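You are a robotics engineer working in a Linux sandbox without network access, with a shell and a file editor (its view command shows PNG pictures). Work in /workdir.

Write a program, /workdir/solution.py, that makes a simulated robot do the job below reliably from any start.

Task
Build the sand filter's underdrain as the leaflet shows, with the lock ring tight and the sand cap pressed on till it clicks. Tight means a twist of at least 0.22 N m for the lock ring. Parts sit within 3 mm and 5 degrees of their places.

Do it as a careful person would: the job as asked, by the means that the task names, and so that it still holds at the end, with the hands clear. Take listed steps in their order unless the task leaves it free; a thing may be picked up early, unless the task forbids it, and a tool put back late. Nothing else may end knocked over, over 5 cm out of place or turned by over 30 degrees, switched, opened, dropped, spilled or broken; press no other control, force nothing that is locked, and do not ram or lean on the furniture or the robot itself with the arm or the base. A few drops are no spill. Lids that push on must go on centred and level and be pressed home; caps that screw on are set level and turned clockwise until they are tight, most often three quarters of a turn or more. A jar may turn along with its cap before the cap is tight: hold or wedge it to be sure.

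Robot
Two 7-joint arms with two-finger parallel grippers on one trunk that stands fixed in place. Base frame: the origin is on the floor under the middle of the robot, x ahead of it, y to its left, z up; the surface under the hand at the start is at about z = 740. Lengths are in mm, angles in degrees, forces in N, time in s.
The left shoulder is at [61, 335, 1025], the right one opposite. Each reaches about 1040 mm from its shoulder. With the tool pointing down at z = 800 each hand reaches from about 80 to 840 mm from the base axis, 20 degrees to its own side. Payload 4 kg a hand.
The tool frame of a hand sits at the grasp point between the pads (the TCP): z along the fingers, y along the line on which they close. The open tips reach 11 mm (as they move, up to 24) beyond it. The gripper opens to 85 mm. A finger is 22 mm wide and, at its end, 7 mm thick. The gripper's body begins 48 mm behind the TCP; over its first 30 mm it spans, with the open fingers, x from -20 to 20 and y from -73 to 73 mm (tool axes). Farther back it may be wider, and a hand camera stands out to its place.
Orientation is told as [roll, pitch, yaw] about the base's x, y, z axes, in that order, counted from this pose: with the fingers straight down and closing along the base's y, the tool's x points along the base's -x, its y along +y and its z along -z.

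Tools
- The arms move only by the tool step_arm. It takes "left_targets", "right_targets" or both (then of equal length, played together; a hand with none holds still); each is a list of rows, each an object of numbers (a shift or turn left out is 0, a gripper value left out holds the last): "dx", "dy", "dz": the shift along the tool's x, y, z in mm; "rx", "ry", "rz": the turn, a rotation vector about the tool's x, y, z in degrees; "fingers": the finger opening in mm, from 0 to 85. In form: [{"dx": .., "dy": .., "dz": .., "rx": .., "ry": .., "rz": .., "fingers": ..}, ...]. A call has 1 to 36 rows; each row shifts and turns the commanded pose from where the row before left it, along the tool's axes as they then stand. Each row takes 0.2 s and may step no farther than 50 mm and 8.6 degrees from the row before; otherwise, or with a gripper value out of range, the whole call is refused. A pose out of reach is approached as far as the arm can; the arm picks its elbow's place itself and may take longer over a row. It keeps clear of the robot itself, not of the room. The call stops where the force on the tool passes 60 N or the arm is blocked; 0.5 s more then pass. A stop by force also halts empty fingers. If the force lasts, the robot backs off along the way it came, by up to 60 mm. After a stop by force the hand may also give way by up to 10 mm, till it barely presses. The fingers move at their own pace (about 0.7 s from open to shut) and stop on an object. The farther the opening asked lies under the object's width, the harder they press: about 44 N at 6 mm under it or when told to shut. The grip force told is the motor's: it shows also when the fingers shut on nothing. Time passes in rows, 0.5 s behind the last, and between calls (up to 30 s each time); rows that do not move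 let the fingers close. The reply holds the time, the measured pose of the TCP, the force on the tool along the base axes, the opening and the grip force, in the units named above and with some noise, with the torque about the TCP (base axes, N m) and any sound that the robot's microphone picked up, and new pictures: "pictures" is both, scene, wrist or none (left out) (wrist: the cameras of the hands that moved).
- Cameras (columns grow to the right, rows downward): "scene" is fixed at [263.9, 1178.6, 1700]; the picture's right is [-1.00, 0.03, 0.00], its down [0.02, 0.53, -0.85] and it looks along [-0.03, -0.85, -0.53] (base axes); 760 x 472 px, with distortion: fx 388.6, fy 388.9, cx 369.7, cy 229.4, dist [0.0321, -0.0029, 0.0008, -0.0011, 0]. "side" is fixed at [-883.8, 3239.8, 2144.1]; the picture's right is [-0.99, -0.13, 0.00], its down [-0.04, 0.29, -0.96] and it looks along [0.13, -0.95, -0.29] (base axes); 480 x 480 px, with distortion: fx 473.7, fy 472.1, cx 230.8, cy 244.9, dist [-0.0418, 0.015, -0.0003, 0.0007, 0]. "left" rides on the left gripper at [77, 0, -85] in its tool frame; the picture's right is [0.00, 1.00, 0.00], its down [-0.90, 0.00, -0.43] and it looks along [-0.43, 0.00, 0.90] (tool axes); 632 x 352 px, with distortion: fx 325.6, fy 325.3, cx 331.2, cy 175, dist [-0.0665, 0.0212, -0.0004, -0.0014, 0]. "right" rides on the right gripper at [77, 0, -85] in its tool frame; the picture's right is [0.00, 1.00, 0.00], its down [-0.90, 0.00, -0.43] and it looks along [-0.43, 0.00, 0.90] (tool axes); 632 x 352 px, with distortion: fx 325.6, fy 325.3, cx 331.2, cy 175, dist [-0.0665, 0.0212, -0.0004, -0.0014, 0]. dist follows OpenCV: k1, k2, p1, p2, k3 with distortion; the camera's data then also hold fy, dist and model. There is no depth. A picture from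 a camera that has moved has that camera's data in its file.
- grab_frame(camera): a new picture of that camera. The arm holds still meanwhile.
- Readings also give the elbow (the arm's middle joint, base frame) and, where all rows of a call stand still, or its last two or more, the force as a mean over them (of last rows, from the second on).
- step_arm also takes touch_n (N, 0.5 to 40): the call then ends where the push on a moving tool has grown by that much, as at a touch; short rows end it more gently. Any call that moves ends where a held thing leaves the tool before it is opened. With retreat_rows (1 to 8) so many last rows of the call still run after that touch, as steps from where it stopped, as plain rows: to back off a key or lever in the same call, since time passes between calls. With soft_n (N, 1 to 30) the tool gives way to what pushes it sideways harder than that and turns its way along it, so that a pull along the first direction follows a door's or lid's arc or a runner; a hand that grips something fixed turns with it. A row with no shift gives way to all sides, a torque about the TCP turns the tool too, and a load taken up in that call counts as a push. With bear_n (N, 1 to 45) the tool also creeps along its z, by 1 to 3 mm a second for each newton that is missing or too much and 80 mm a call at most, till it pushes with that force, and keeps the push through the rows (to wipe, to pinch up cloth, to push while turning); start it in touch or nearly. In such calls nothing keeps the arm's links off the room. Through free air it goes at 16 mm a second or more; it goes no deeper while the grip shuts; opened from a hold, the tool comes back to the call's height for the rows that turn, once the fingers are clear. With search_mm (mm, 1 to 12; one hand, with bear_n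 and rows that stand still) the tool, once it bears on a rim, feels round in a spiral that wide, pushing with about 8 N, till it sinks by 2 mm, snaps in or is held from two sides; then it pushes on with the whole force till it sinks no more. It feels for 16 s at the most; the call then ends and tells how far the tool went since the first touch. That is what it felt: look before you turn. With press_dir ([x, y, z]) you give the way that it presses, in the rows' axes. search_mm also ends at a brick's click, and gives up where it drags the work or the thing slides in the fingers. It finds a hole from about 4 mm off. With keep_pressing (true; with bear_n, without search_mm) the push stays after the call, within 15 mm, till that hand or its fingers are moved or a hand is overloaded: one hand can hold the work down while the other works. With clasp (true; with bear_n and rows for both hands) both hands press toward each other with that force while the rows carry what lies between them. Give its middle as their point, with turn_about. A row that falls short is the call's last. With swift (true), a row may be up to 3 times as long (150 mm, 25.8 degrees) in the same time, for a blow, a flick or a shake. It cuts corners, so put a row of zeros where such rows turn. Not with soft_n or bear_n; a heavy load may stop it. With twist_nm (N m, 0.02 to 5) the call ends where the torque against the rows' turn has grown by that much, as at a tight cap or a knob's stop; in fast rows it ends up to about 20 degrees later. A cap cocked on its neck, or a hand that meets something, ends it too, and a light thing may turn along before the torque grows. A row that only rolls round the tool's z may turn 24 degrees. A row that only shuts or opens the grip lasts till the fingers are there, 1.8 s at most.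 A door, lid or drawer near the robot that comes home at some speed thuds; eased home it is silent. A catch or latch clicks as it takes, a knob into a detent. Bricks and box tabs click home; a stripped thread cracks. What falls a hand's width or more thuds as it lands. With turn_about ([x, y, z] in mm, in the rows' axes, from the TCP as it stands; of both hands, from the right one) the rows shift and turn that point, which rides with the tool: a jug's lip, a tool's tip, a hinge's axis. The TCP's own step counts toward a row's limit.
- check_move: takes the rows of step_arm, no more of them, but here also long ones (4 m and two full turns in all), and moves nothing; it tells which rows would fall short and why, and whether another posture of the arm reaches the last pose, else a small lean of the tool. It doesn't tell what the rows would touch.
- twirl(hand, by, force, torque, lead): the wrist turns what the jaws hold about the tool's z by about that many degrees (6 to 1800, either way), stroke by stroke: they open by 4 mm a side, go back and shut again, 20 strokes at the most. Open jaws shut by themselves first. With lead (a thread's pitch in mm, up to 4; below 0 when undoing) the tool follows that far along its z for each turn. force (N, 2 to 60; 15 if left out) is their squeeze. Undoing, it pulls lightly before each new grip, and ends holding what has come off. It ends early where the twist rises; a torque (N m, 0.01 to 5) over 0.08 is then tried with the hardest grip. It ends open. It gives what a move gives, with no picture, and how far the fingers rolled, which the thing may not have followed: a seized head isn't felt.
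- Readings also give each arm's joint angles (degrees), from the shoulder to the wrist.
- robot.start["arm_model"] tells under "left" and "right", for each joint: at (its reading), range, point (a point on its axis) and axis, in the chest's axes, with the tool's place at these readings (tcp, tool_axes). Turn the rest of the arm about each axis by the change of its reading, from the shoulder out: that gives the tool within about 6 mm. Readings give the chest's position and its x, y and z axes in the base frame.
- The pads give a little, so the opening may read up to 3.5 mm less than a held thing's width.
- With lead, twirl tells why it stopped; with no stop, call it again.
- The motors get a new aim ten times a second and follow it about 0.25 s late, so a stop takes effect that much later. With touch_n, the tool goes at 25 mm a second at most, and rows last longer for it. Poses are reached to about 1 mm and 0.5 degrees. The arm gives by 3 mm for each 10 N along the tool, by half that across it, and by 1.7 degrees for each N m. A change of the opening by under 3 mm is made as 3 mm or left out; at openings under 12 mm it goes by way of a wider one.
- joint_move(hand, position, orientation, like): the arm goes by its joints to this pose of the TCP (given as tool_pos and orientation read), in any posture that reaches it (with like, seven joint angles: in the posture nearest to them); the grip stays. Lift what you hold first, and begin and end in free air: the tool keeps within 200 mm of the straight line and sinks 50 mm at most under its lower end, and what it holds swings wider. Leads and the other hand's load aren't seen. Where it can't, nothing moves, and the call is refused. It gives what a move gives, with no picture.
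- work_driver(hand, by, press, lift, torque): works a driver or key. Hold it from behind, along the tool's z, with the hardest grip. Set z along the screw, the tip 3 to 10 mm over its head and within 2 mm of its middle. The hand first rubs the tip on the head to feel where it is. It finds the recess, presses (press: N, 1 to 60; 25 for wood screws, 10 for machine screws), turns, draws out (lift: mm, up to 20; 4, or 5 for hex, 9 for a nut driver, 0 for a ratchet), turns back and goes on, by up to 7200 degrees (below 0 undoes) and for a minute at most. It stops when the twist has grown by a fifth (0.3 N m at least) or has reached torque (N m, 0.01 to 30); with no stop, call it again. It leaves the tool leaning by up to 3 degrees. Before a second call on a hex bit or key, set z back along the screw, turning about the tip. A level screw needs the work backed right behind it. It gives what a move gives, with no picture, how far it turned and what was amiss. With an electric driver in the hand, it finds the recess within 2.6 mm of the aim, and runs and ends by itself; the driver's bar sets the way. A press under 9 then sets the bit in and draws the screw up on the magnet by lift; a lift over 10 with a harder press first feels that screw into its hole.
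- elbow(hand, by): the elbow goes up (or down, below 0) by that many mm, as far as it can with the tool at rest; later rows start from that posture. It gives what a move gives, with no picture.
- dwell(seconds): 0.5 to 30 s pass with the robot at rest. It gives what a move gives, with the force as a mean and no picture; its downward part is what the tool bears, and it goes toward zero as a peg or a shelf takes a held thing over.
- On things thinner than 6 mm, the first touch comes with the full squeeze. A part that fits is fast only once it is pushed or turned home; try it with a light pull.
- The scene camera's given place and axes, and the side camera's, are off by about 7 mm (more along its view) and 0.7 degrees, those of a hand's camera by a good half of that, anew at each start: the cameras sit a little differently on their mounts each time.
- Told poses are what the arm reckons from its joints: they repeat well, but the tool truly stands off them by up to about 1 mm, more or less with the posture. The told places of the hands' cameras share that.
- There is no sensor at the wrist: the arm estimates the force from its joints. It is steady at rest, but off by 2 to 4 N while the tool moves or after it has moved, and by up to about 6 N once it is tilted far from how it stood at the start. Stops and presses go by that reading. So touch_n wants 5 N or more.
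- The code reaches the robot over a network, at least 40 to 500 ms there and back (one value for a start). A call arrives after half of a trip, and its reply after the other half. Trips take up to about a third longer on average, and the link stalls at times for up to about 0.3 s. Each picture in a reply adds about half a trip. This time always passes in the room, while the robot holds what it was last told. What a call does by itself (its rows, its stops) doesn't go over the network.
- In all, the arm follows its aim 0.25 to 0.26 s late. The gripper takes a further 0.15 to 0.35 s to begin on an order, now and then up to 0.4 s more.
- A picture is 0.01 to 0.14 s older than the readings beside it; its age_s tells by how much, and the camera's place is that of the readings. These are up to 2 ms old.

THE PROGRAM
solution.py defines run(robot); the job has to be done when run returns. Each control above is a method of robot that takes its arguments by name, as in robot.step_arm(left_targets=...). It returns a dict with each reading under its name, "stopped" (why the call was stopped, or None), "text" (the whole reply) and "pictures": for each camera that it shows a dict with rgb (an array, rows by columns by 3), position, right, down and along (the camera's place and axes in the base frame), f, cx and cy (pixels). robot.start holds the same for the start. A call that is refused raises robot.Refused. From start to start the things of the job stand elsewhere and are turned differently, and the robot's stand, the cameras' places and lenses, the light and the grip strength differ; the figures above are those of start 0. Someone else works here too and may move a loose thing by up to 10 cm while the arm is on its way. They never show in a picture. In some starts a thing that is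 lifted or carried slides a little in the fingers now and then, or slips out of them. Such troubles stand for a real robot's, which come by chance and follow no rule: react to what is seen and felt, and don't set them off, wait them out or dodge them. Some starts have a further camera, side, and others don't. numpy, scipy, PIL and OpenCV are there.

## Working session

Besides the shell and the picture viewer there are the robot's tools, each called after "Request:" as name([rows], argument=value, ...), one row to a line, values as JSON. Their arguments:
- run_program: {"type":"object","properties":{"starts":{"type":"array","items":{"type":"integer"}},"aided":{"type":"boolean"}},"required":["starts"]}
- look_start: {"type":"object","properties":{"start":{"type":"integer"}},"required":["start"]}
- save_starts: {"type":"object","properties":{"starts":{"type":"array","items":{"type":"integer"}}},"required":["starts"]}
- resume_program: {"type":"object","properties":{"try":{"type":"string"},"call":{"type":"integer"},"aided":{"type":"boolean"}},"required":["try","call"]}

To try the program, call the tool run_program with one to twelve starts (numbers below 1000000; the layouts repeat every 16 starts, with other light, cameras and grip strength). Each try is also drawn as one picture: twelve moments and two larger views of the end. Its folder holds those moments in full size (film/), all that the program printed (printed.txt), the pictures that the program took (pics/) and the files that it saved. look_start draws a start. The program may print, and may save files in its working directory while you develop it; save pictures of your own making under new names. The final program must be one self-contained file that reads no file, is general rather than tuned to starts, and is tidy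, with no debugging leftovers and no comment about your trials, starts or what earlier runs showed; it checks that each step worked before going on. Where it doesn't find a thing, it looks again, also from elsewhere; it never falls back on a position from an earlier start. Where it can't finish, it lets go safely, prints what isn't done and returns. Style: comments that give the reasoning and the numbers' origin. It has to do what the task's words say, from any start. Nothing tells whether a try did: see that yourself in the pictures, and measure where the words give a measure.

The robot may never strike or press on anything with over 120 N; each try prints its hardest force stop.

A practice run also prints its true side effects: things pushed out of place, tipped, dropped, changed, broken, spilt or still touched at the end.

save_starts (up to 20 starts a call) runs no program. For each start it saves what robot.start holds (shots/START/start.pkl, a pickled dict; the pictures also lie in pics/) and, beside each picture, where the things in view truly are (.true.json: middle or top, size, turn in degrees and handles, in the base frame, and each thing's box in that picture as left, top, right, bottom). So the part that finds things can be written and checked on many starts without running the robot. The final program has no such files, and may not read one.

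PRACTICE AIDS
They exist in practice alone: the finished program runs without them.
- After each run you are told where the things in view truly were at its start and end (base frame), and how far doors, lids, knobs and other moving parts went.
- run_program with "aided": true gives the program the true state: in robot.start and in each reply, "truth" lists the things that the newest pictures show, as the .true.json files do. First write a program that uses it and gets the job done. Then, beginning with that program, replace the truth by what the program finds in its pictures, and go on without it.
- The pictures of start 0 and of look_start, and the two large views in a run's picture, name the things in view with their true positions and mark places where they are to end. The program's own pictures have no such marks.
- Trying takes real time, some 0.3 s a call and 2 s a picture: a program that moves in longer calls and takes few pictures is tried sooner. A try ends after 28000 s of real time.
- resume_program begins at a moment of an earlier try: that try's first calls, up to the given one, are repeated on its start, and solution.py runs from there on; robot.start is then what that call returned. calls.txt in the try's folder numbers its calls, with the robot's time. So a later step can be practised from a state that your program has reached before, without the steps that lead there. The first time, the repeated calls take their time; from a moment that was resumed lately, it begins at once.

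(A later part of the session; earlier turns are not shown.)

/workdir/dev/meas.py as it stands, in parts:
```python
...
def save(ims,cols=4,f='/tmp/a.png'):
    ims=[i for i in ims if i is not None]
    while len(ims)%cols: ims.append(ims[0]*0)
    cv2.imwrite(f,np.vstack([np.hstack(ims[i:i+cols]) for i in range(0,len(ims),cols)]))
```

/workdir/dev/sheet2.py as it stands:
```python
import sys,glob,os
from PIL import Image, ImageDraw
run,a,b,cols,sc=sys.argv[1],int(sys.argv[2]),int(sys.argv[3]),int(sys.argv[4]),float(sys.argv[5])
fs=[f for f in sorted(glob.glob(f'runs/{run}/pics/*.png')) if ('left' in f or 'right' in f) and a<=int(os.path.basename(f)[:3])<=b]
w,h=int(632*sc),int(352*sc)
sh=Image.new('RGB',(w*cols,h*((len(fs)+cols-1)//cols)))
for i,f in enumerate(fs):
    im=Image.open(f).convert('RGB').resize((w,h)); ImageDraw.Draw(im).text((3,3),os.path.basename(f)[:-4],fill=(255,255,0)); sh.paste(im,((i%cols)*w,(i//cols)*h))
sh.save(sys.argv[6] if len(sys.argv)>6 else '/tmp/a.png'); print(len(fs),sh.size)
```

Request:
run_program(starts=[412,413,414,415,416,417,418,419,420,421,422,423])

```text
start 412: the program ran to its end; ended at 731 s after 429 calls; force stops 0; side effects: none; picture: runs/069_start412/film.png
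truly, at the start (base frame, mm): filter hub middle [620.0, -73.0, 772.0], turned 155.0 degrees; slotted lateral middle [447.0, 447.0, 754.0], turned -175.0 degrees; slotted lateral middle [437.0, 105.0, 754.0], turned 130.0 degrees; slotted lateral middle [574.0, 183.0, 754.0], turned -168.0 degrees; slotted lateral middle [435.0, 247.0, 754.0], turned -16.0 degrees; slotted lateral middle [325.0, 103.0, 754.0], turned 137.0 degrees; slotted lateral middle [423.0, 362.0, 754.0], turned -53.0 degrees; slotted lateral middle [307.0, 242.0, 754.0], turned 113.0 degrees; slotted lateral middle [644.0, 65.0, 754.0], turned 35.0 degrees; hub cover middle [406.0, -124.0, 747.0], turned 177.0 degrees; sealing ring middle [401.0, -454.0, 744.0], turned 136.0 degrees; standpipe middle [477.0, -354.0, 827.0], turned -144.0 degrees; diffuser basket middle [632.0, -245.0, 756.0], turned -111.0 degrees; diffuser shield middle [327.0, -6.0, 746.0], turned 138.0 degrees; lock ring middle [393.0, -245.0, 748.0], turned 102.0 degrees; sand cap middle [523.0, -122.0, 751.0], turned 2.0 degrees
truly, at the end (base frame, mm): filter hub middle [538.0, 71.0, 772.0], turned 149.0 degrees; slotted lateral middle [456.0, 51.0, 754.0], turned -166.0 degrees; slotted lateral middle [518.0, 153.0, 754.0], turned 104.0 degrees; slotted lateral middle [466.0, 115.0, 754.0], turned 149.0 degrees; slotted lateral middle [558.0, -10.0, 754.0], turned -76.0 degrees; slotted lateral middle [582.0, 143.0, 754.0], turned 59.0 degrees; slotted lateral middle [495.0, -1.0, 754.0], turned -121.0 degrees; slotted lateral middle [610.0, 28.0, 754.0], turned -31.0 degrees; slotted lateral middle [620.0, 91.0, 754.0], turned 14.0 degrees; hub cover middle [538.0, 70.0, 771.0], turned 162.0 degrees; sealing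 ring middle [537.0, 70.0, 782.0], turned 168.0 degrees; standpipe middle [538.0, 71.0, 861.0], turned -104.0 degrees; diffuser basket middle [537.0, 72.0, 905.0], turned -76.0 degrees; diffuser shield middle [538.0, 71.0, 927.0], turned 134.0 degrees; lock ring middle [538.0, 71.0, 794.0], turned -123.0 degrees; sand cap middle [538.0, 71.0, 949.0], turned 12.0 degrees
The lock ring holds a twist of 0.38 N m.
The underdrain is built.

start 413: the program ran to its end; ended at 739 s after 433 calls; force stops 0; side effects: none; picture: runs/069_start413/film.png
truly, at the start (base frame, mm): filter hub middle [386.0, -210.0, 772.0], turned -43.0 degrees; slotted lateral middle [516.0, 116.0, 754.0], turned 133.0 degrees; slotted lateral middle [560.0, 410.0, 754.0], turned -169.0 degrees; slotted lateral middle [444.0, 265.0, 754.0], turned -90.0 degrees; slotted lateral middle [550.0, 280.0, 754.0], turned 158.0 degrees; slotted lateral middle [388.0, 557.0, 754.0], turned -59.0 degrees; slotted lateral middle [381.0, 316.0, 754.0], turned 98.0 degrees; slotted lateral middle [346.0, 170.0, 754.0], turned -95.0 degrees; slotted lateral middle [640.0, 311.0, 754.0], turned 95.0 degrees; hub cover middle [365.0, -39.0, 747.0], turned -10.0 degrees; sealing ring middle [731.0, -306.0, 744.0], turned 55.0 degrees; standpipe middle [517.0, -98.0, 827.0], turned -82.0 degrees; diffuser basket middle [626.0, 77.0, 756.0], turned 108.0 degrees; diffuser shield middle [495.0, 6.0, 746.0], turned -150.0 degrees; lock ring middle [488.0, -448.0, 748.0], turned 46.0 degrees; sand cap middle [378.0, -310.0, 751.0], turned 2.0 degrees
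truly, at the end (base frame, mm): filter hub middle [404.0, 158.0, 772.0], turned -77.0 degrees; slotted lateral middle [384.0, 240.0, 754.0], turned 104.0 degrees; slotted lateral middle [332.0, 202.0, 754.0], turned 148.0 degrees; slotted lateral middle [359.0, 87.0, 754.0], turned -122.0 degrees; slotted lateral middle [322.0, 139.0, 754.0], turned -167.0 degrees; slotted lateral middle [422.0, 76.0, 754.0], turned -77.0 degrees; slotted lateral middle [448.0, 229.0, 754.0], turned 59.0 degrees; slotted lateral middle [475.0, 114.0, 754.0], turned -31.0 degrees; slotted lateral middle [485.0, 177.0, 754.0], turned 13.0 degrees; hub cover middle [404.0, 157.0, 771.0], turned -11.0 degrees; standpipe middle [404.0, 158.0, 861.0], turned -52.0 degrees; diffuser basket middle [404.0, 158.0, 905.0], turned 128.0 degrees; diffuser shield middle [403.0, 158.0, 927.0], turned -135.0 degrees; lock ring middle [404.0, 158.0, 794.0], turned -139.0 degrees; sand cap middle [404.0, 158.0, 949.0], turned 63.0 degrees; pipe holder middle [580.0, -285.0, 753.0], turned -90.0 degrees
Setback: right hand: stopped in row 4 (right hand): the held thing left the tool; the commanded pose is now the measured one
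The filter hub slipped out of the fingers.
Setback: the slotted lateral isn't where it was
Setback: left hand: stopped in row 1 (left hand): the held thing left the tool; the commanded pose is now the measured one
The slotted lateral slipped out of the fingers.
The lock ring holds a twist of 0.35 N m.
The underdrain is built.

start 414: the program ran to its end; ended at 796 s after 442 calls; force stops 0; side effects: none; picture: runs/069_start414/film.png
truly, at the start (base frame, mm): filter hub middle [433.0, -149.0, 772.0], turned -87.0 degrees; slotted lateral middle [482.0, 328.0, 754.0], turned -158.0 degrees; slotted lateral middle [494.0, 66.0, 754.0], turned -157.0 degrees; slotted lateral middle [732.0, 143.0, 754.0], turned -100.0 degrees; slotted lateral middle [602.0, 460.0, 754.0], turned -79.0 degrees; slotted lateral middle [700.0, 270.0, 754.0], turned 179.0 degrees; slotted lateral middle [477.0, 483.0, 754.0], turned 59.0 degrees; slotted lateral middle [811.0, 322.0, 754.0], turned 81.0 degrees; slotted lateral middle [650.0, 144.0, 754.0], turned 115.0 degrees; hub cover middle [430.0, -335.0, 747.0], turned -108.0 degrees; sealing ring middle [477.0, -49.0, 744.0], turned 177.0 degrees; standpipe middle [629.0, -380.0, 827.0], turned -19.0 degrees; diffuser basket middle [649.0, -15.0, 756.0], turned -56.0 degrees; diffuser shield middle [738.0, -193.0, 746.0], turned -89.0 degrees; lock ring middle [640.0, -157.0, 748.0], turned -87.0 degrees; sand cap middle [570.0, -25.0, 751.0], turned -135.0 degrees
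truly, at the end (base frame, mm): filter hub middle [502.0, 78.0, 772.0], turned -122.0 degrees; slotted lateral middle [420.0, 60.0, 754.0], turned -167.0 degrees; slotted lateral middle [431.0, 123.0, 754.0], turned 148.0 degrees; slotted lateral middle [521.0, -3.0, 754.0], turned -77.0 degrees; slotted lateral middle [458.0, 7.0, 754.0], turned -122.0 degrees; slotted lateral middle [483.0, 160.0, 754.0], turned 104.0 degrees; slotted lateral middle [574.0, 35.0, 754.0], turned -31.0 degrees; slotted lateral middle [584.0, 98.0, 754.0], turned 14.0 degrees; slotted lateral middle [546.0, 150.0, 754.0], turned 59.0 degrees; hub cover middle [502.0, 78.0, 771.0], turned -93.0 degrees; sealing ring middle [502.0, 79.0, 782.0], turned 171.0 degrees; standpipe middle [502.0, 78.0, 861.0], turned 30.0 degrees; diffuser basket middle [502.0, 79.0, 905.0], turned -36.0 degrees; lock ring middle [502.0, 78.0, 794.0], turned 47.0 degrees; sand cap middle [502.0, 78.0, 949.0], turned -130.0 degrees
The lock ring holds a twist of 0.32 N m.
The underdrain is built.

start 415: the program ran to its end; ended at 756 s after 436 calls; force stops 0; side effects: none; picture: runs/069_start415/film.png
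truly, at the start (base frame, mm): filter hub middle [603.0, 66.0, 772.0], turned -35.0 degrees; slotted lateral middle [348.0, -111.0, 754.0], turned 79.0 degrees; slotted lateral middle [410.0, -20.0, 754.0], turned 90.0 degrees; slotted lateral middle [526.0, 204.0, 754.0], turned 114.0 degrees; slotted lateral middle [821.0, 174.0, 754.0], turned 22.0 degrees; slotted lateral middle [411.0, 226.0, 754.0], turned -88.0 degrees; slotted lateral middle [439.0, 394.0, 754.0], turned -36.0 degrees; slotted lateral middle [383.0, 111.0, 754.0], turned -155.0 degrees; slotted lateral middle [466.0, -8.0, 754.0], turned 105.0 degrees; hub cover middle [516.0, -283.0, 747.0], turned 144.0 degrees; sealing ring middle [562.0, -63.0, 744.0], turned -131.0 degrees; standpipe middle [499.0, -408.0, 827.0], turned -138.0 degrees; diffuser basket middle [697.0, -123.0, 756.0], turned 84.0 degrees; diffuser shield middle [375.0, -326.0, 746.0], turned 58.0 degrees; lock ring middle [502.0, -494.0, 748.0], turned -149.0 degrees; sand cap middle [425.0, -410.0, 751.0], turned 133.0 degrees
truly, at the end (base frame, mm): filter hub middle [574.0, -2.0, 772.0], turned -82.0 degrees; slotted lateral middle [507.0, 50.0, 754.0], turned 143.0 degrees; slotted lateral middle [625.0, 67.0, 754.0], turned 53.0 degrees; slotted lateral middle [658.0, 11.0, 754.0], turned 9.0 degrees; slotted lateral middle [642.0, -51.0, 754.0], turned -36.0 degrees; slotted lateral middle [524.0, -68.0, 754.0], turned -127.0 degrees; slotted lateral middle [587.0, -84.0, 754.0], turned -82.0 degrees; slotted lateral middle [491.0, -13.0, 754.0], turned -172.0 degrees; slotted lateral middle [563.0, 82.0, 754.0], turned 98.0 degrees; hub cover middle [574.0, -2.0, 771.0], turned 149.0 degrees; sealing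 ring middle [575.0, -2.0, 782.0], turned -138.0 degrees; standpipe middle [574.0, -2.0, 861.0], turned -93.0 degrees; diffuser basket middle [575.0, -2.0, 905.0], turned 105.0 degrees; diffuser shield middle [574.0, -2.0, 927.0], turned 88.0 degrees; lock ring middle [574.0, -2.0, 794.0], turned 36.0 degrees; sand cap middle [574.0, -2.0, 949.0], turned 178.0 degrees
Setback: the filter hub isn't where it was
Setback: the slotted lateral isn't where it was
The lock ring holds a twist of 0.34 N m.
The underdrain is built.

start 416: the program ran to its end; ended at 950 s after 438 calls; force stops 0; side effects: none; picture: runs/069_start416/film.png
truly, at the start (base frame, mm): filter hub middle [582.0, -8.0, 772.0], turned -15.0 degrees; slotted lateral middle [736.0, 177.0, 754.0], turned -77.0 degrees; slotted lateral middle [629.0, 322.0, 754.0], turned 38.0 degrees; slotted lateral middle [775.0, 280.0, 754.0], turned 164.0 degrees; slotted lateral middle [761.0, 422.0, 754.0], turned 96.0 degrees; slotted lateral middle [473.0, 296.0, 754.0], turned -140.0 degrees; slotted lateral middle [455.0, 192.0, 754.0], turned 1.0 degrees; slotted lateral middle [450.0, 114.0, 754.0], turned -154.0 degrees; slotted lateral middle [571.0, 177.0, 754.0], turned -113.0 degrees; hub cover middle [398.0, -293.0, 747.0], turned -136.0 degrees; sealing ring middle [512.0, -150.0, 744.0], turned 33.0 degrees; standpipe middle [838.0, -268.0, 827.0], turned -99.0 degrees; diffuser basket middle [627.0, -447.0, 756.0], turned 28.0 degrees; diffuser shield middle [465.0, 9.0, 746.0], turned 130.0 degrees; lock ring middle [376.0, -122.0, 748.0], turned -165.0 degrees; sand cap middle [611.0, -217.0, 751.0], turned -4.0 degrees
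truly, at the end (base frame, mm): filter hub middle [501.0, 32.0, 772.0], turned -36.0 degrees; slotted lateral middle [514.0, -52.0, 754.0], turned -80.0 degrees; slotted lateral middle [569.0, -18.0, 754.0], turned -36.0 degrees; slotted lateral middle [487.0, 115.0, 754.0], turned 99.0 degrees; slotted lateral middle [550.0, 99.0, 754.0], turned 54.0 degrees; slotted lateral middle [432.0, 80.0, 754.0], turned 145.0 degrees; slotted lateral middle [584.0, 45.0, 754.0], turned 9.0 degrees; slotted lateral middle [418.0, 17.0, 754.0], turned -170.0 degrees; slotted lateral middle [452.0, -37.0, 754.0], turned -125.0 degrees; hub cover middle [500.0, 32.0, 771.0], turned -130.0 degrees; sealing ring middle [502.0, 32.0, 782.0], turned 24.0 degrees; standpipe middle [501.0, 32.0, 861.0], turned -29.0 degrees; diffuser basket middle [501.0, 33.0, 905.0], turned 83.0 degrees; diffuser shield middle [500.0, 32.0, 927.0], turned 144.0 degrees; lock ring middle [501.0, 32.0, 794.0], turned -44.0 degrees; sand cap middle [501.0, 32.0, 949.0], turned 22.0 degrees
Setback: the slotted lateral isn't where it was
The lock ring holds a twist of 0.37 N m.
The underdrain is built.

start 417: the program ran to its end; ended at 799 s after 485 calls; force stops 0; side effects: none; picture: runs/069_start417/film.png
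truly, at the start (base frame, mm): filter hub middle [599.0, -111.0, 772.0], turned 0.0 degrees; slotted lateral middle [813.0, 182.0, 754.0], turned -10.0 degrees; slotted lateral middle [664.0, 113.0, 754.0], turned 103.0 degrees; slotted lateral middle [509.0, 61.0, 754.0], turned -156.0 degrees; slotted lateral middle [820.0, 292.0, 754.0], turned 70.0 degrees; slotted lateral middle [470.0, 361.0, 754.0], turned -101.0 degrees; slotted lateral middle [498.0, 157.0, 754.0], turned 171.0 degrees; slotted lateral middle [604.0, 259.0, 754.0], turned -88.0 degrees; slotted lateral middle [874.0, 390.0, 754.0], turned -5.0 degrees; hub cover middle [467.0, -156.0, 747.0], turned 17.0 degrees; sealing ring middle [522.0, -385.0, 744.0], turned -27.0 degrees; standpipe middle [827.0, -141.0, 827.0], turned 112.0 degrees; diffuser basket middle [766.0, -215.0, 756.0], turned 14.0 degrees; diffuser shield middle [484.0, -36.0, 746.0], turned -62.0 degrees; lock ring middle [656.0, -510.0, 748.0], turned 2.0 degrees; sand cap middle [488.0, -254.0, 751.0], turned -91.0 degrees
truly, at the end (base frame, mm): filter hub middle [584.0, 6.0, 772.0], turned -33.0 degrees; slotted lateral middle [567.0, 89.0, 754.0], turned 101.0 degrees; slotted lateral middle [630.0, 76.0, 754.0], turned 56.0 degrees; slotted lateral middle [514.0, 53.0, 754.0], turned 146.0 degrees; slotted lateral middle [654.0, -40.0, 754.0], turned -34.0 degrees; slotted lateral middle [537.0, -63.0, 754.0], turned -124.0 degrees; slotted lateral middle [501.0, -10.0, 754.0], turned -169.0 degrees; slotted lateral middle [600.0, -76.0, 754.0], turned -78.0 degrees; slotted lateral middle [666.0, 23.0, 754.0], turned 11.0 degrees; hub cover middle [584.0, 6.0, 771.0], turned 9.0 degrees; standpipe middle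 [584.0, 6.0, 861.0], turned 127.0 degrees; diffuser basket middle [584.0, 6.0, 905.0], turned 39.0 degrees; diffuser shield middle [584.0, 6.0, 927.0], turned -89.0 degrees; lock ring middle [584.0, 6.0, 794.0], turned 158.0 degrees; sand cap middle [584.0, 6.0, 949.0], turned -66.0 degrees
Setback: the diffuser shield isn't between the fingers
The lock ring holds a twist of 0.35 N m.
The underdrain is built.

start 418: the program ran to its end; ended at 737 s after 440 calls; force stops 0; side effects: none; picture: runs/069_start418/film.png
truly, at the start (base frame, mm): filter hub middle [398.0, -19.0, 772.0], turned -73.0 degrees; slotted lateral middle [368.0, 168.0, 754.0], turned 101.0 degrees; slotted lateral middle [654.0, 84.0, 754.0], turned -84.0 degrees; slotted lateral middle [598.0, 242.0, 754.0], turned 12.0 degrees; slotted lateral middle [759.0, 240.0, 754.0], turned 175.0 degrees; slotted lateral middle [385.0, 352.0, 754.0], turned -120.0 degrees; slotted lateral middle [484.0, 207.0, 754.0], turned 112.0 degrees; slotted lateral middle [521.0, 47.0, 754.0], turned -38.0 degrees; slotted lateral middle [559.0, 391.0, 754.0], turned -13.0 degrees; hub cover middle [383.0, -241.0, 747.0], turned 144.0 degrees; sealing ring middle [413.0, -351.0, 744.0], turned -166.0 degrees; standpipe middle [492.0, -429.0, 827.0], turned 51.0 degrees; diffuser basket middle [524.0, -324.0, 756.0], turned 33.0 degrees; diffuser shield middle [594.0, -90.0, 746.0], turned -23.0 degrees; lock ring middle [370.0, -129.0, 748.0], turned 91.0 degrees; sand cap middle [558.0, -463.0, 751.0], turned -127.0 degrees
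truly, at the end (base frame, mm): filter hub middle [460.0, 28.0, 772.0], turned -85.0 degrees; slotted lateral middle [453.0, 112.0, 754.0], turned 95.0 degrees; slotted lateral middle [406.0, -36.0, 754.0], turned -130.0 degrees; slotted lateral middle [524.0, -26.0, 754.0], turned -40.0 degrees; slotted lateral middle [396.0, 82.0, 754.0], turned 140.0 degrees; slotted lateral middle [376.0, 22.0, 754.0], turned -175.0 degrees; slotted lateral middle [514.0, 92.0, 754.0], turned 50.0 degrees; slotted lateral middle [467.0, -55.0, 754.0], turned -85.0 degrees; slotted lateral middle [543.0, 35.0, 754.0], turned 5.0 degrees; hub cover middle [460.0, 29.0, 771.0], turned 137.0 degrees; sealing ring middle [460.0, 29.0, 782.0], turned -152.0 degrees; standpipe middle [460.0, 28.0, 861.0], turned 106.0 degrees; diffuser basket middle [460.0, 29.0, 905.0], turned 73.0 degrees; diffuser shield middle [459.0, 28.0, 927.0], turned -2.0 degrees; lock ring middle [460.0, 28.0, 794.0], turned -151.0 degrees; sand cap middle [460.0, 28.0, 949.0], turned -72.0 degrees
The lock ring holds a twist of 0.36 N m.
The underdrain is built.

start 419: the program ran to its end; ended at 783 s after 439 calls; force stops 0; side effects: none; picture: runs/069_start419/film.png
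truly, at the start (base frame, mm): filter hub middle [606.0, 113.0, 772.0], turned -104.0 degrees; slotted lateral middle [336.0, 166.0, 754.0], turned -167.0 degrees; slotted lateral middle [756.0, 300.0, 754.0], turned 149.0 degrees; slotted lateral middle [397.0, 282.0, 754.0], turned -63.0 degrees; slotted lateral middle [356.0, 8.0, 754.0], turned -96.0 degrees; slotted lateral middle [606.0, 426.0, 754.0], turned -6.0 degrees; slotted lateral middle [450.0, 81.0, 754.0], turned 129.0 degrees; slotted lateral middle [529.0, 315.0, 754.0], turned -46.0 degrees; hub cover middle [487.0, -104.0, 747.0], turned -168.0 degrees; sealing ring middle [381.0, -360.0, 744.0], turned 45.0 degrees; standpipe middle [486.0, -455.0, 827.0], turned 102.0 degrees; diffuser basket middle [600.0, -263.0, 756.0], turned 101.0 degrees; lock ring middle [594.0, -118.0, 748.0], turned -97.0 degrees; sand cap middle [463.0, -201.0, 751.0], turned -58.0 degrees; pipe holder middle [580.0, -385.0, 753.0], turned -90.0 degrees; leaflet middle [808.0, 0.0, 873.0], turned -85.0 degrees
truly, at the end (base frame, mm): filter hub middle [523.0, 91.0, 772.0], turned -120.0 degrees; slotted lateral middle [442.0, 69.0, 754.0], turned -164.0 degrees; slotted lateral middle [501.0, 172.0, 754.0], turned 105.0 degrees; slotted lateral middle [481.0, 18.0, 754.0], turned -119.0 degrees; slotted lateral middle [545.0, 9.0, 754.0], turned -75.0 degrees; slotted lateral middle [596.0, 48.0, 754.0], turned -30.0 degrees; slotted lateral middle [604.0, 112.0, 754.0], turned 14.0 degrees; slotted lateral middle [565.0, 163.0, 754.0], turned 59.0 degrees; slotted lateral middle [450.0, 133.0, 754.0], turned 151.0 degrees; hub cover middle [523.0, 91.0, 771.0], turned -177.0 degrees; standpipe middle [523.0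, 91.0, 861.0], turned 156.0 degrees; diffuser shield middle [522.0, 91.0, 927.0], turned 99.0 degrees; pipe holder middle [580.0, -385.0, 753.0], turned -90.0 degrees
Setback: left hand: stopped in row 10 (left hand): the held thing left the tool; the commanded pose is now the measured one
The slotted lateral slipped out of the fingers.
Setback: the slotted lateral isn't where it was
The lock ring holds a twist of 0.36 N m.
Setback: right hand: stopped in row 1 (right hand): the held thing left the tool; the commanded pose is now the measured one
The diffuser basket slipped out of the fingers.
The underdrain is built.

start 420: the program ran to its end; ended at 881 s after 521 calls; force stops 0; side effects: none; picture: runs/069_start420/film.png
truly, at the start (base frame, mm): filter hub middle [778.0, 60.0, 772.0], turned -1.0 degrees; slotted lateral middle [723.0, 502.0, 754.0], turned -93.0 degrees; slotted lateral middle [776.0, 311.0, 754.0], turned 112.0 degrees; slotted lateral middle [580.0, 215.0, 754.0], turned -16.0 degrees; slotted lateral middle [488.0, 265.0, 754.0], turned -91.0 degrees; slotted lateral middle [482.0, 504.0, 754.0], turned -76.0 degrees; slotted lateral middle [644.0, 569.0, 754.0], turned -61.0 degrees; slotted lateral middle [633.0, 403.0, 754.0], turned 91.0 degrees; slotted lateral middle [758.0, 220.0, 754.0], turned 180.0 degrees; hub cover middle [538.0, -311.0, 747.0], turned 118.0 degrees; sealing ring middle [548.0, -175.0, 744.0], turned -146.0 degrees; standpipe middle [829.0, -247.0, 827.0], turned 27.0 degrees; diffuser basket middle [653.0, 75.0, 756.0], turned -13.0 degrees; diffuser shield middle [789.0, -354.0, 746.0], turned -165.0 degrees; lock ring middle [503.0, -24.0, 748.0], turned -95.0 degrees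; sand cap middle [732.0, -68.0, 751.0], turned 19.0 degrees
truly, at the end (base frame, mm): filter hub middle [551.0, 0.0, 772.0], turned -37.0 degrees; slotted lateral middle [468.0, -12.0, 754.0], turned -172.0 degrees; slotted lateral middle [618.0, -50.0, 754.0], turned -36.0 degrees; slotted lateral middle [634.0, 12.0, 754.0], turned 8.0 degrees; slotted lateral middle [539.0, 83.0, 754.0], turned 98.0 degrees; slotted lateral middle [500.0, -67.0, 754.0], turned -127.0 degrees; slotted lateral middle [562.0, -83.0, 754.0], turned -81.0 degrees; slotted lateral middle [601.0, 67.0, 754.0], turned 53.0 degrees; slotted lateral middle [484.0, 51.0, 754.0], turned 143.0 degrees; hub cover middle [551.0, 1.0, 771.0], turned 120.0 degrees; standpipe middle [551.0, 1.0, 861.0], turned 57.0 degrees; diffuser basket middle [550.0, 1.0, 905.0], turned -27.0 degrees; lock ring middle [551.0, 0.0, 794.0], turned 16.0 degrees
Setback: the slotted lateral isn't where it was
The lock ring holds a twist of 0.32 N m.
The underdrain is built.

start 421: the program ran to its end; ended at 980 s after 530 calls; force stops 0; side effects: none; picture: runs/069_start421/film.png
truly, at the start (base frame, mm): filter hub middle [555.0, 4.0, 772.0], turned -171.0 degrees; slotted lateral middle [571.0, 113.0, 754.0], turned -21.0 degrees; slotted lateral middle [522.0, 242.0, 754.0], turned -133.0 degrees; slotted lateral middle [748.0, 254.0, 754.0], turned 33.0 degrees; slotted lateral middle [731.0, 162.0, 754.0], turned -164.0 degrees; slotted lateral middle [533.0, 394.0, 754.0], turned -134.0 degrees; slotted lateral middle [654.0, 342.0, 754.0], turned -3.0 degrees; slotted lateral middle [781.0, 486.0, 754.0], turned -52.0 degrees; slotted lateral middle [845.0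, 349.0, 754.0], turned -107.0 degrees; hub cover middle [497.0, -359.0, 747.0], turned 2.0 degrees; sealing ring middle [573.0, -131.0, 744.0], turned 80.0 degrees; standpipe middle [688.0, -39.0, 827.0], turned -71.0 degrees; diffuser basket middle [752.0, -159.0, 756.0], turned 28.0 degrees; diffuser shield middle [619.0, -299.0, 746.0], turned 123.0 degrees; lock ring middle [676.0, 42.0, 748.0], turned 21.0 degrees; sand cap middle [447.0, 14.0, 751.0], turned 175.0 degrees
truly, at the end (base frame, mm): filter hub middle [550.0, 40.0, 772.0], turned 144.0 degrees; slotted lateral middle [633.0, 52.0, 754.0], turned 9.0 degrees; slotted lateral middle [500.0, -28.0, 754.0], turned -126.0 degrees; slotted lateral middle [600.0, 107.0, 754.0], turned 54.0 degrees; slotted lateral middle [483.0, 90.0, 754.0], turned 144.0 degrees; slotted lateral middle [467.0, 27.0, 754.0], turned -171.0 degrees; slotted lateral middle [617.0, -10.0, 754.0], turned -36.0 degrees; slotted lateral middle [562.0, -43.0, 754.0], turned -81.0 degrees; slotted lateral middle [537.0, 123.0, 754.0], turned 99.0 degrees; hub cover middle [549.0, 40.0, 771.0], turned 20.0 degrees; standpipe middle [550.0, 40.0, 861.0], turned -56.0 degrees; diffuser basket middle [550.0, 40.0, 905.0], turned 53.0 degrees; diffuser shield middle [550.0, 40.0, 927.0], turned 153.0 degrees; lock ring middle [550.0, 40.0, 794.0], turned 105.0 degrees
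Setback: the lock ring isn't between the fingers
The lock ring holds a twist of 0.36 N m.
The underdrain is built.

start 422: the program ran to its end; ended at 821 s after 460 calls; force stops 0; side effects: none; picture: runs/069_start422/film.png
truly, at the start (base frame, mm): filter hub middle [527.0, 110.0, 772.0], turned 101.0 degrees; slotted lateral middle [406.0, 147.0, 754.0], turned 64.0 degrees; slotted lateral middle [402.0, 470.0, 754.0], turned -91.0 degrees; slotted lateral middle [580.0, 333.0, 754.0], turned 92.0 degrees; slotted lateral middle [640.0, 296.0, 754.0], turned -88.0 degrees; slotted lateral middle [472.0, 310.0, 754.0], turned 113.0 degrees; slotted lateral middle [360.0, 280.0, 754.0], turned 12.0 degrees; slotted lateral middle [656.0, 183.0, 754.0], turned -47.0 degrees; slotted lateral middle [797.0, 317.0, 754.0], turned -21.0 degrees; hub cover middle [662.0, -90.0, 747.0], turned -78.0 degrees; sealing ring middle [354.0, -114.0, 744.0], turned 26.0 degrees; standpipe middle [391.0, -13.0, 827.0], turned 80.0 degrees; diffuser basket middle [484.0, -93.0, 756.0], turned 40.0 degrees; diffuser shield middle [487.0, -355.0, 746.0], turned -19.0 degrees; lock ring middle [638.0, 18.0, 748.0], turned 101.0 degrees; sand cap middle [770.0, -300.0, 751.0], turned 155.0 degrees
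truly, at the end (base frame, mm): filter hub middle [546.0, 129.0, 772.0], turned 57.0 degrees; slotted lateral middle [628.0, 146.0, 754.0], turned 12.0 degrees; slotted lateral middle [475.0, 175.0, 754.0], turned 147.0 degrees; slotted lateral middle [528.0, 211.0, 754.0], turned 102.0 degrees; slotted lateral middle [500.0, 58.0, 754.0], turned -123.0 degrees; slotted lateral middle [591.0, 199.0, 754.0], turned 57.0 degrees; slotted lateral middle [616.0, 83.0, 754.0], turned -33.0 degrees; slotted lateral middle [464.0, 111.0, 754.0], turned -168.0 degrees; slotted lateral middle [563.0, 47.0, 754.0], turned -78.0 degrees; hub cover middle [546.0, 129.0, 771.0], turned -78.0 degrees; standpipe middle [546.0, 129.0, 861.0], turned 100.0 degrees; diffuser basket middle [546.0, 129.0, 905.0], turned 50.0 degrees; diffuser shield middle [547.0, 129.0, 927.0], turned 31.0 degrees; lock ring middle [546.0, 129.0, 794.0], turned 177.0 degrees; sand cap middle [546.0, 129.0, 949.0], turned -165.0 degrees
Setback: the filter hub isn't where it was
The lock ring holds a twist of 0.32 N m.
The underdrain is built.

start 423: the program ran to its end; ended at 820 s after 451 calls; force stops 0; side effects: none; picture: runs/069_start423/film.png
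truly, at the start (base frame, mm): filter hub middle [558.0, -90.0, 772.0], turned -83.0 degrees; slotted lateral middle [384.0, 32.0, 754.0], turned 177.0 degrees; slotted lateral middle [526.0, 230.0, 754.0], turned -3.0 degrees; slotted lateral middle [530.0, 28.0, 754.0], turned -81.0 degrees; slotted lateral middle [651.0, 185.0, 754.0], turned -63.0 degrees; slotted lateral middle [404.0, 303.0, 754.0], turned 151.0 degrees; slotted lateral middle [431.0, 444.0, 754.0], turned 105.0 degrees; slotted lateral middle [662.0, 437.0, 754.0], turned 54.0 degrees; slotted lateral middle [564.0, 362.0, 754.0], turned -104.0 degrees; hub cover middle [399.0, -66.0, 747.0], turned 11.0 degrees; sealing ring middle [363.0, -179.0, 744.0], turned 88.0 degrees; standpipe middle [539.0, -377.0, 827.0], turned 129.0 degrees; diffuser basket middle [627.0, 75.0, 756.0], turned -172.0 degrees; diffuser shield middle [666.0, -236.0, 746.0], turned -115.0 degrees; lock ring middle [507.0, -273.0, 748.0], turned 137.0 degrees; sand cap middle [569.0, -194.0, 751.0], turned 76.0 degrees
truly, at the end (base frame, mm): filter hub middle [448.0, 118.0, 772.0], turned -124.0 degrees; slotted lateral middle [379.0, 165.0, 754.0], turned 146.0 degrees; slotted lateral middle [496.0, 187.0, 754.0], turned 56.0 degrees; slotted lateral middle [401.0, 49.0, 754.0], turned -124.0 degrees; slotted lateral middle [464.0, 35.0, 754.0], turned -79.0 degrees; slotted lateral middle [433.0, 200.0, 754.0], turned 101.0 degrees; slotted lateral middle [518.0, 71.0, 754.0], turned -34.0 degrees; slotted lateral middle [531.0, 134.0, 754.0], turned 11.0 degrees; slotted lateral middle [366.0, 102.0, 754.0], turned -169.0 degrees; hub cover middle [448.0, 118.0, 771.0], turned 7.0 degrees; sealing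 ring middle [448.0, 118.0, 782.0], turned 84.0 degrees; standpipe middle [448.0, 118.0, 861.0], turned 179.0 degrees; diffuser basket middle [448.0, 118.0, 905.0], turned -162.0 degrees; diffuser shield middle [447.0, 118.0, 927.0], turned -82.0 degrees; lock ring middle [448.0, 118.0, 794.0], turned -86.0 degrees; sand cap middle [448.0, 118.0, 949.0], turned 110.0 degrees
Setback: the slotted lateral isn't where it was
Setback: the slotted lateral isn't between the fingers
The lock ring holds a twist of 0.34 N m.
The underdrain is built.
```

```bash
cd /workdir && export OMP_NUM_THREADS=1 OPENBLAS_NUM_THREADS=1; cat > dev/lastpics.py <<'E'
import glob,os,sys
from PIL import Image, ImageDraw
ims=[]
for d in sorted(glob.glob(f'runs/{sys.argv[1]}_start*')):
    fs=sorted(f for f in glob.glob(d+'/pics/*.png') if 'left' in f or 'right' in f)
    im=Image.open(fs[-1]).convert('RGB').crop((130,0,530,352)); ImageDraw.Draw(im).text((5,5),d[5:],fill=(255,255,0)); ims.append(im)
w,h=ims[0].size
sh=Image.new('RGB',(w*4,h*3))
for i,im in enumerate(ims): sh.paste(im,((i%4)*w,(i//4)*h))
sh.save('/tmp/a.png')
E
python3 dev/lastpics.py 069; python3 dev/sheet2.py 069_start415 50 150 7 0.42 /tmp/b.png; python3 dev/sheet2.py 069_start422 50 130 7 0.42 /tmp/c.png
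```

```text
29 (1855, 735)
24 (1855, 588)
```

View /tmp/a.png

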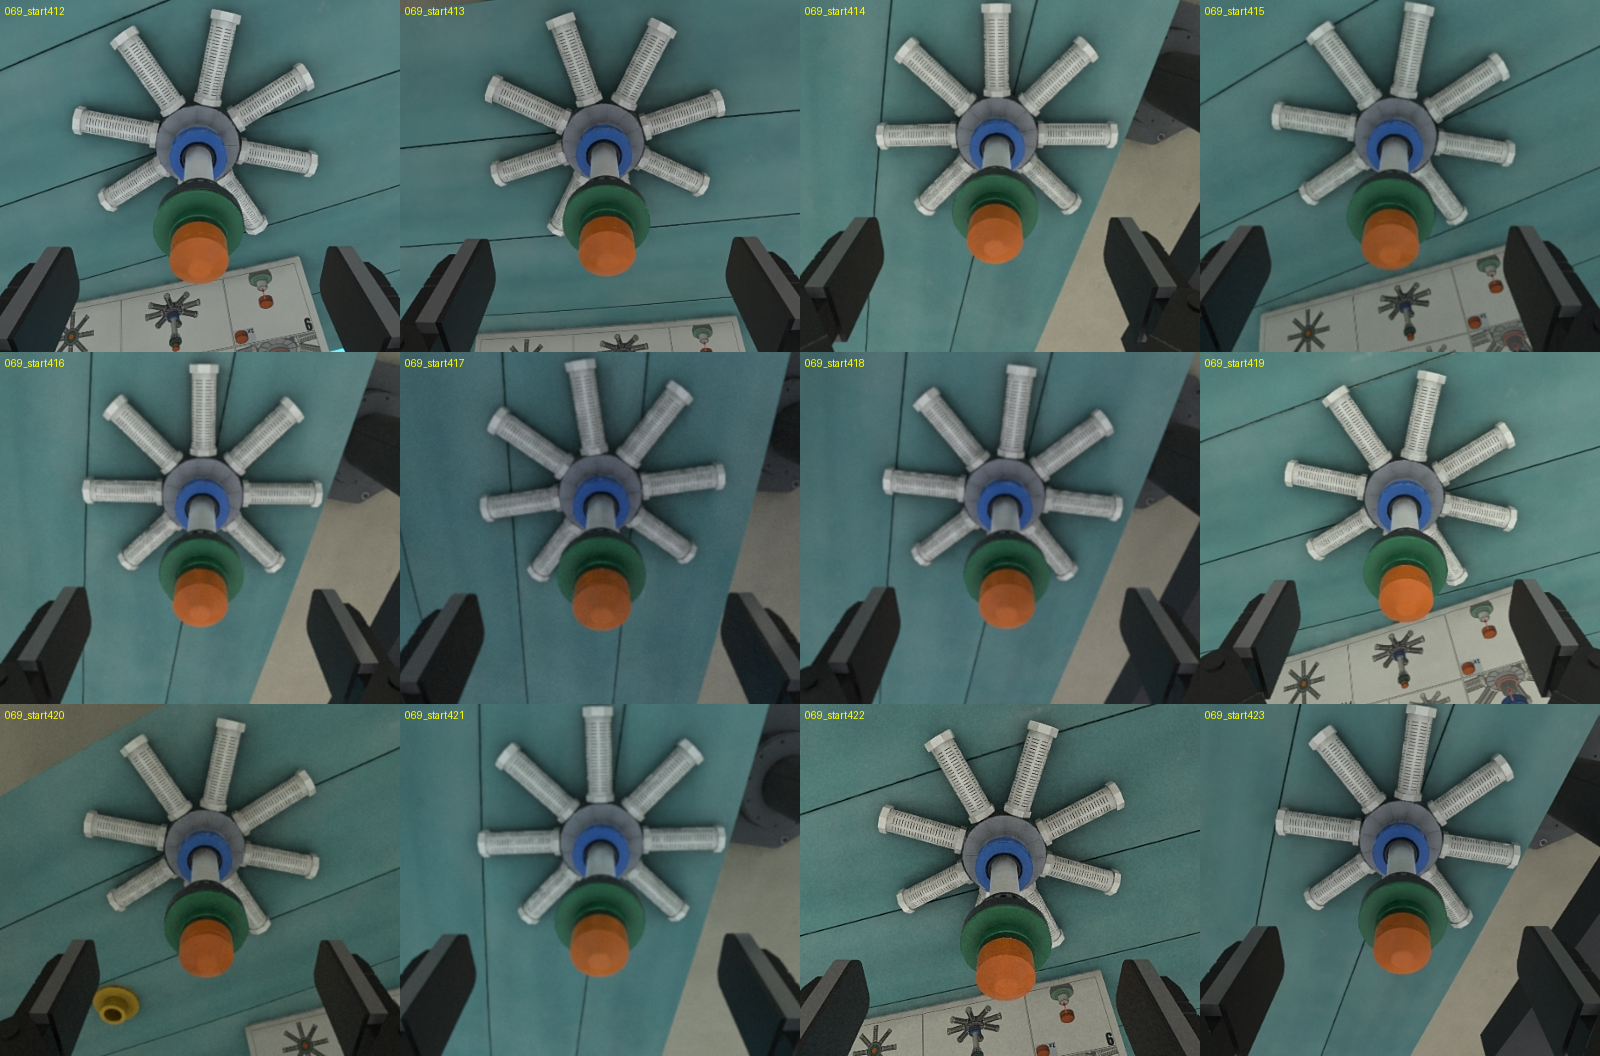

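View /tmp/b.png

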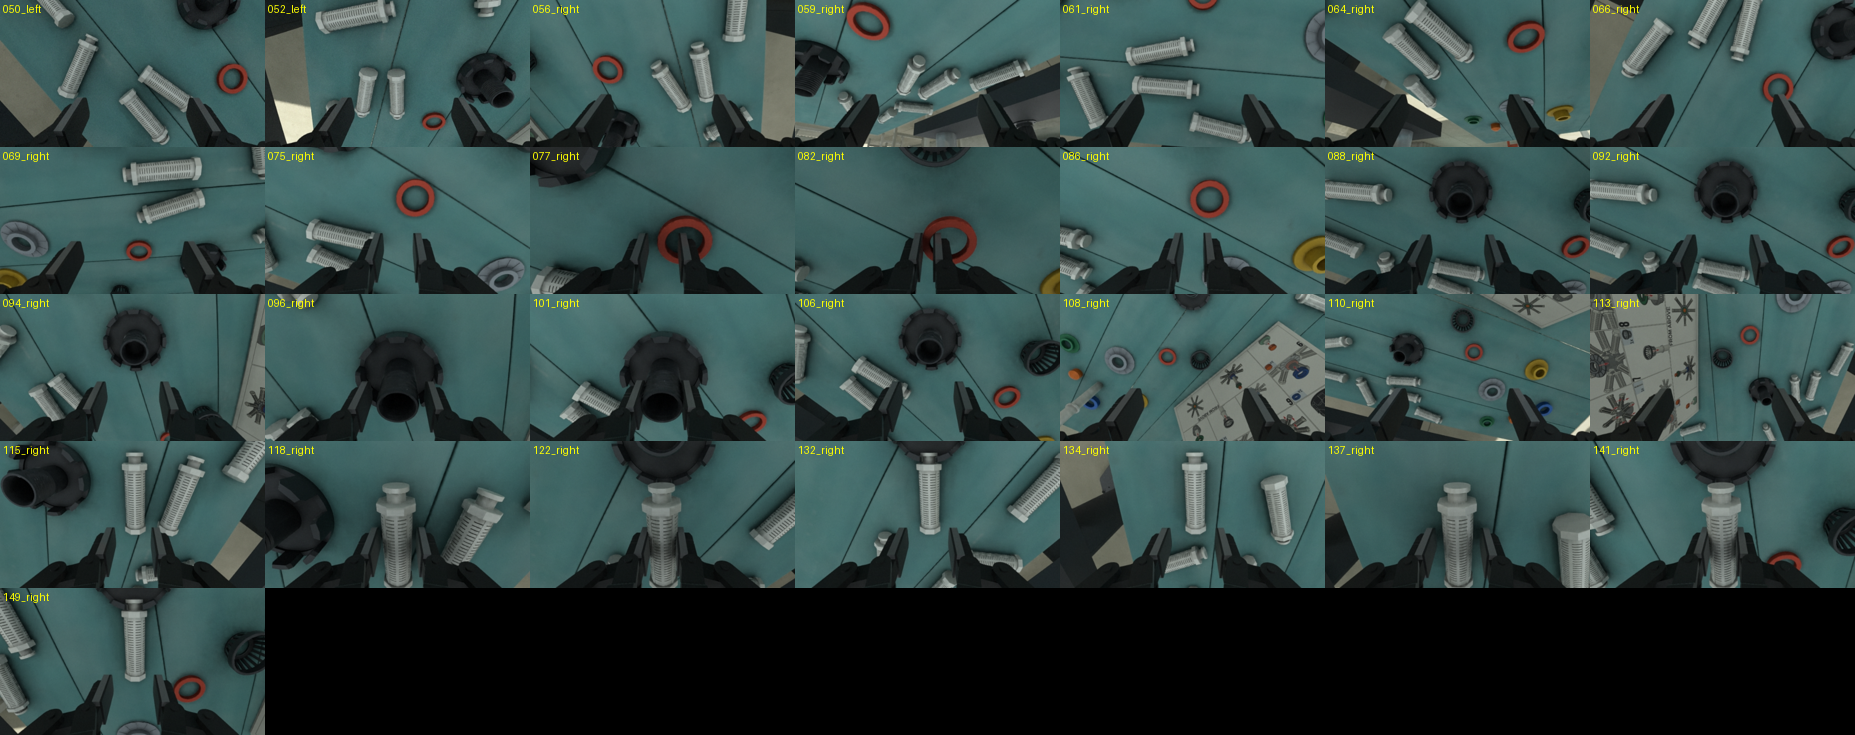

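View /tmp/c.png

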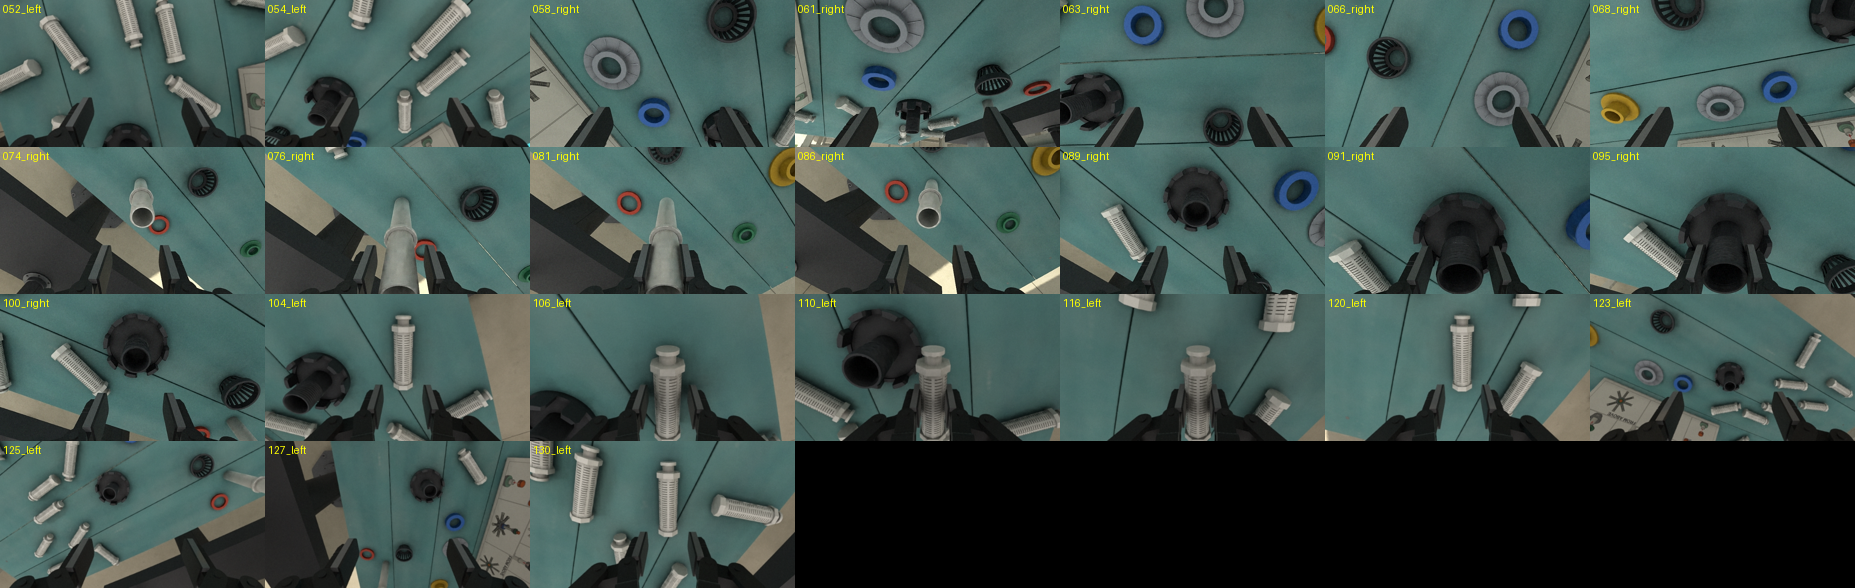

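```bash
cd /workdir && sed -n '/    def come_down/,/    def /p;/    def expect/,/    def /p;/    def withdraw/,/    def /p;/    def look_round/,/    def /p;/    def look(/,/    def /p' src/70_hands.py; sed -n '/    def go(/,/    def /p' src/50_arm.py; sed -n '/    def missing/,/    def /p' src/60_world.py
```

```text
    def look(self, arm):
        picture = arm.look()
        self.world.observe(picture, skip=[arm.held])
        return picture

    def best_grasp(self, thing, grasps, arms=None, max_lean=np.inf):
    def come_down(arm, tool):
        """Bring the open fingers round a thing, the last 45 mm along their own line."""
        if arm.follow(straight(arm.aim, backed(tool, 45)) + straight(backed(tool, 45), tool, 15), touch_n=8):
            raise Setback("the fingers met something on their way down")
        if not arm.is_at(tool, 1.0, 1.0):
            arm.settle(tool, 0.8)

    def pick(self, thing, grasp):
    def expect(stop):
        if stop:
            raise Setback(stop)

    def check_grip(self, arm, picture):
    def withdraw(self, arm):
        """Take stock of what a hand holds after a setback, and draw it back till it is clear of everything."""
        arm.rest()
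        thing = arm.held
        if thing is not None and arm.opening < arm.pinched - 5:
            print("The %s slipped out of the fingers." % thing.kind.name)
            arm.held, thing.doubt = None, 100.0
            thing.settle(self.world.table)
        elif thing is None and arm.opening > 3 and arm.squeeze > 3:
            arm.set_fingers(arm.opening + 14)
        points = self.world.obstacles(but=[arm.held])
        way = -arm.aim[:3, 2] if arm.held is None else Z
        clear = [d for d in range(0, 151, 10) if clearance(arm, shifted(arm.aim, way * d), arm.opening, points) > 12]
        distance = max(min(clear, default=150), self.world.table + 70 - arm.aim[2, 3])
        if distance > 0:
            arm.go(arm.within_reach(shifted(arm.aim, way * distance), lean=0), 15)

    def look_round(self, thing):
    def look_round(self, thing):
        """Three pictures of the place where a thing was last seen."""
        def awkward(arm):                       # 450 from the shoulder is the middle of a hand's range
    def go(self, target, step=45.0, **options):
        return self.follow(straight(self.aim, target, step), **options)

    def nudge(self, shift, **options):
    def missing(self):
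        return [kind for kind in PARTS + (HOLDER,)
                if sum(not t.doubt for t in self.all(kind)) < (8 if kind is LATERAL else 1)]

    def room_on_table(self, point):
```

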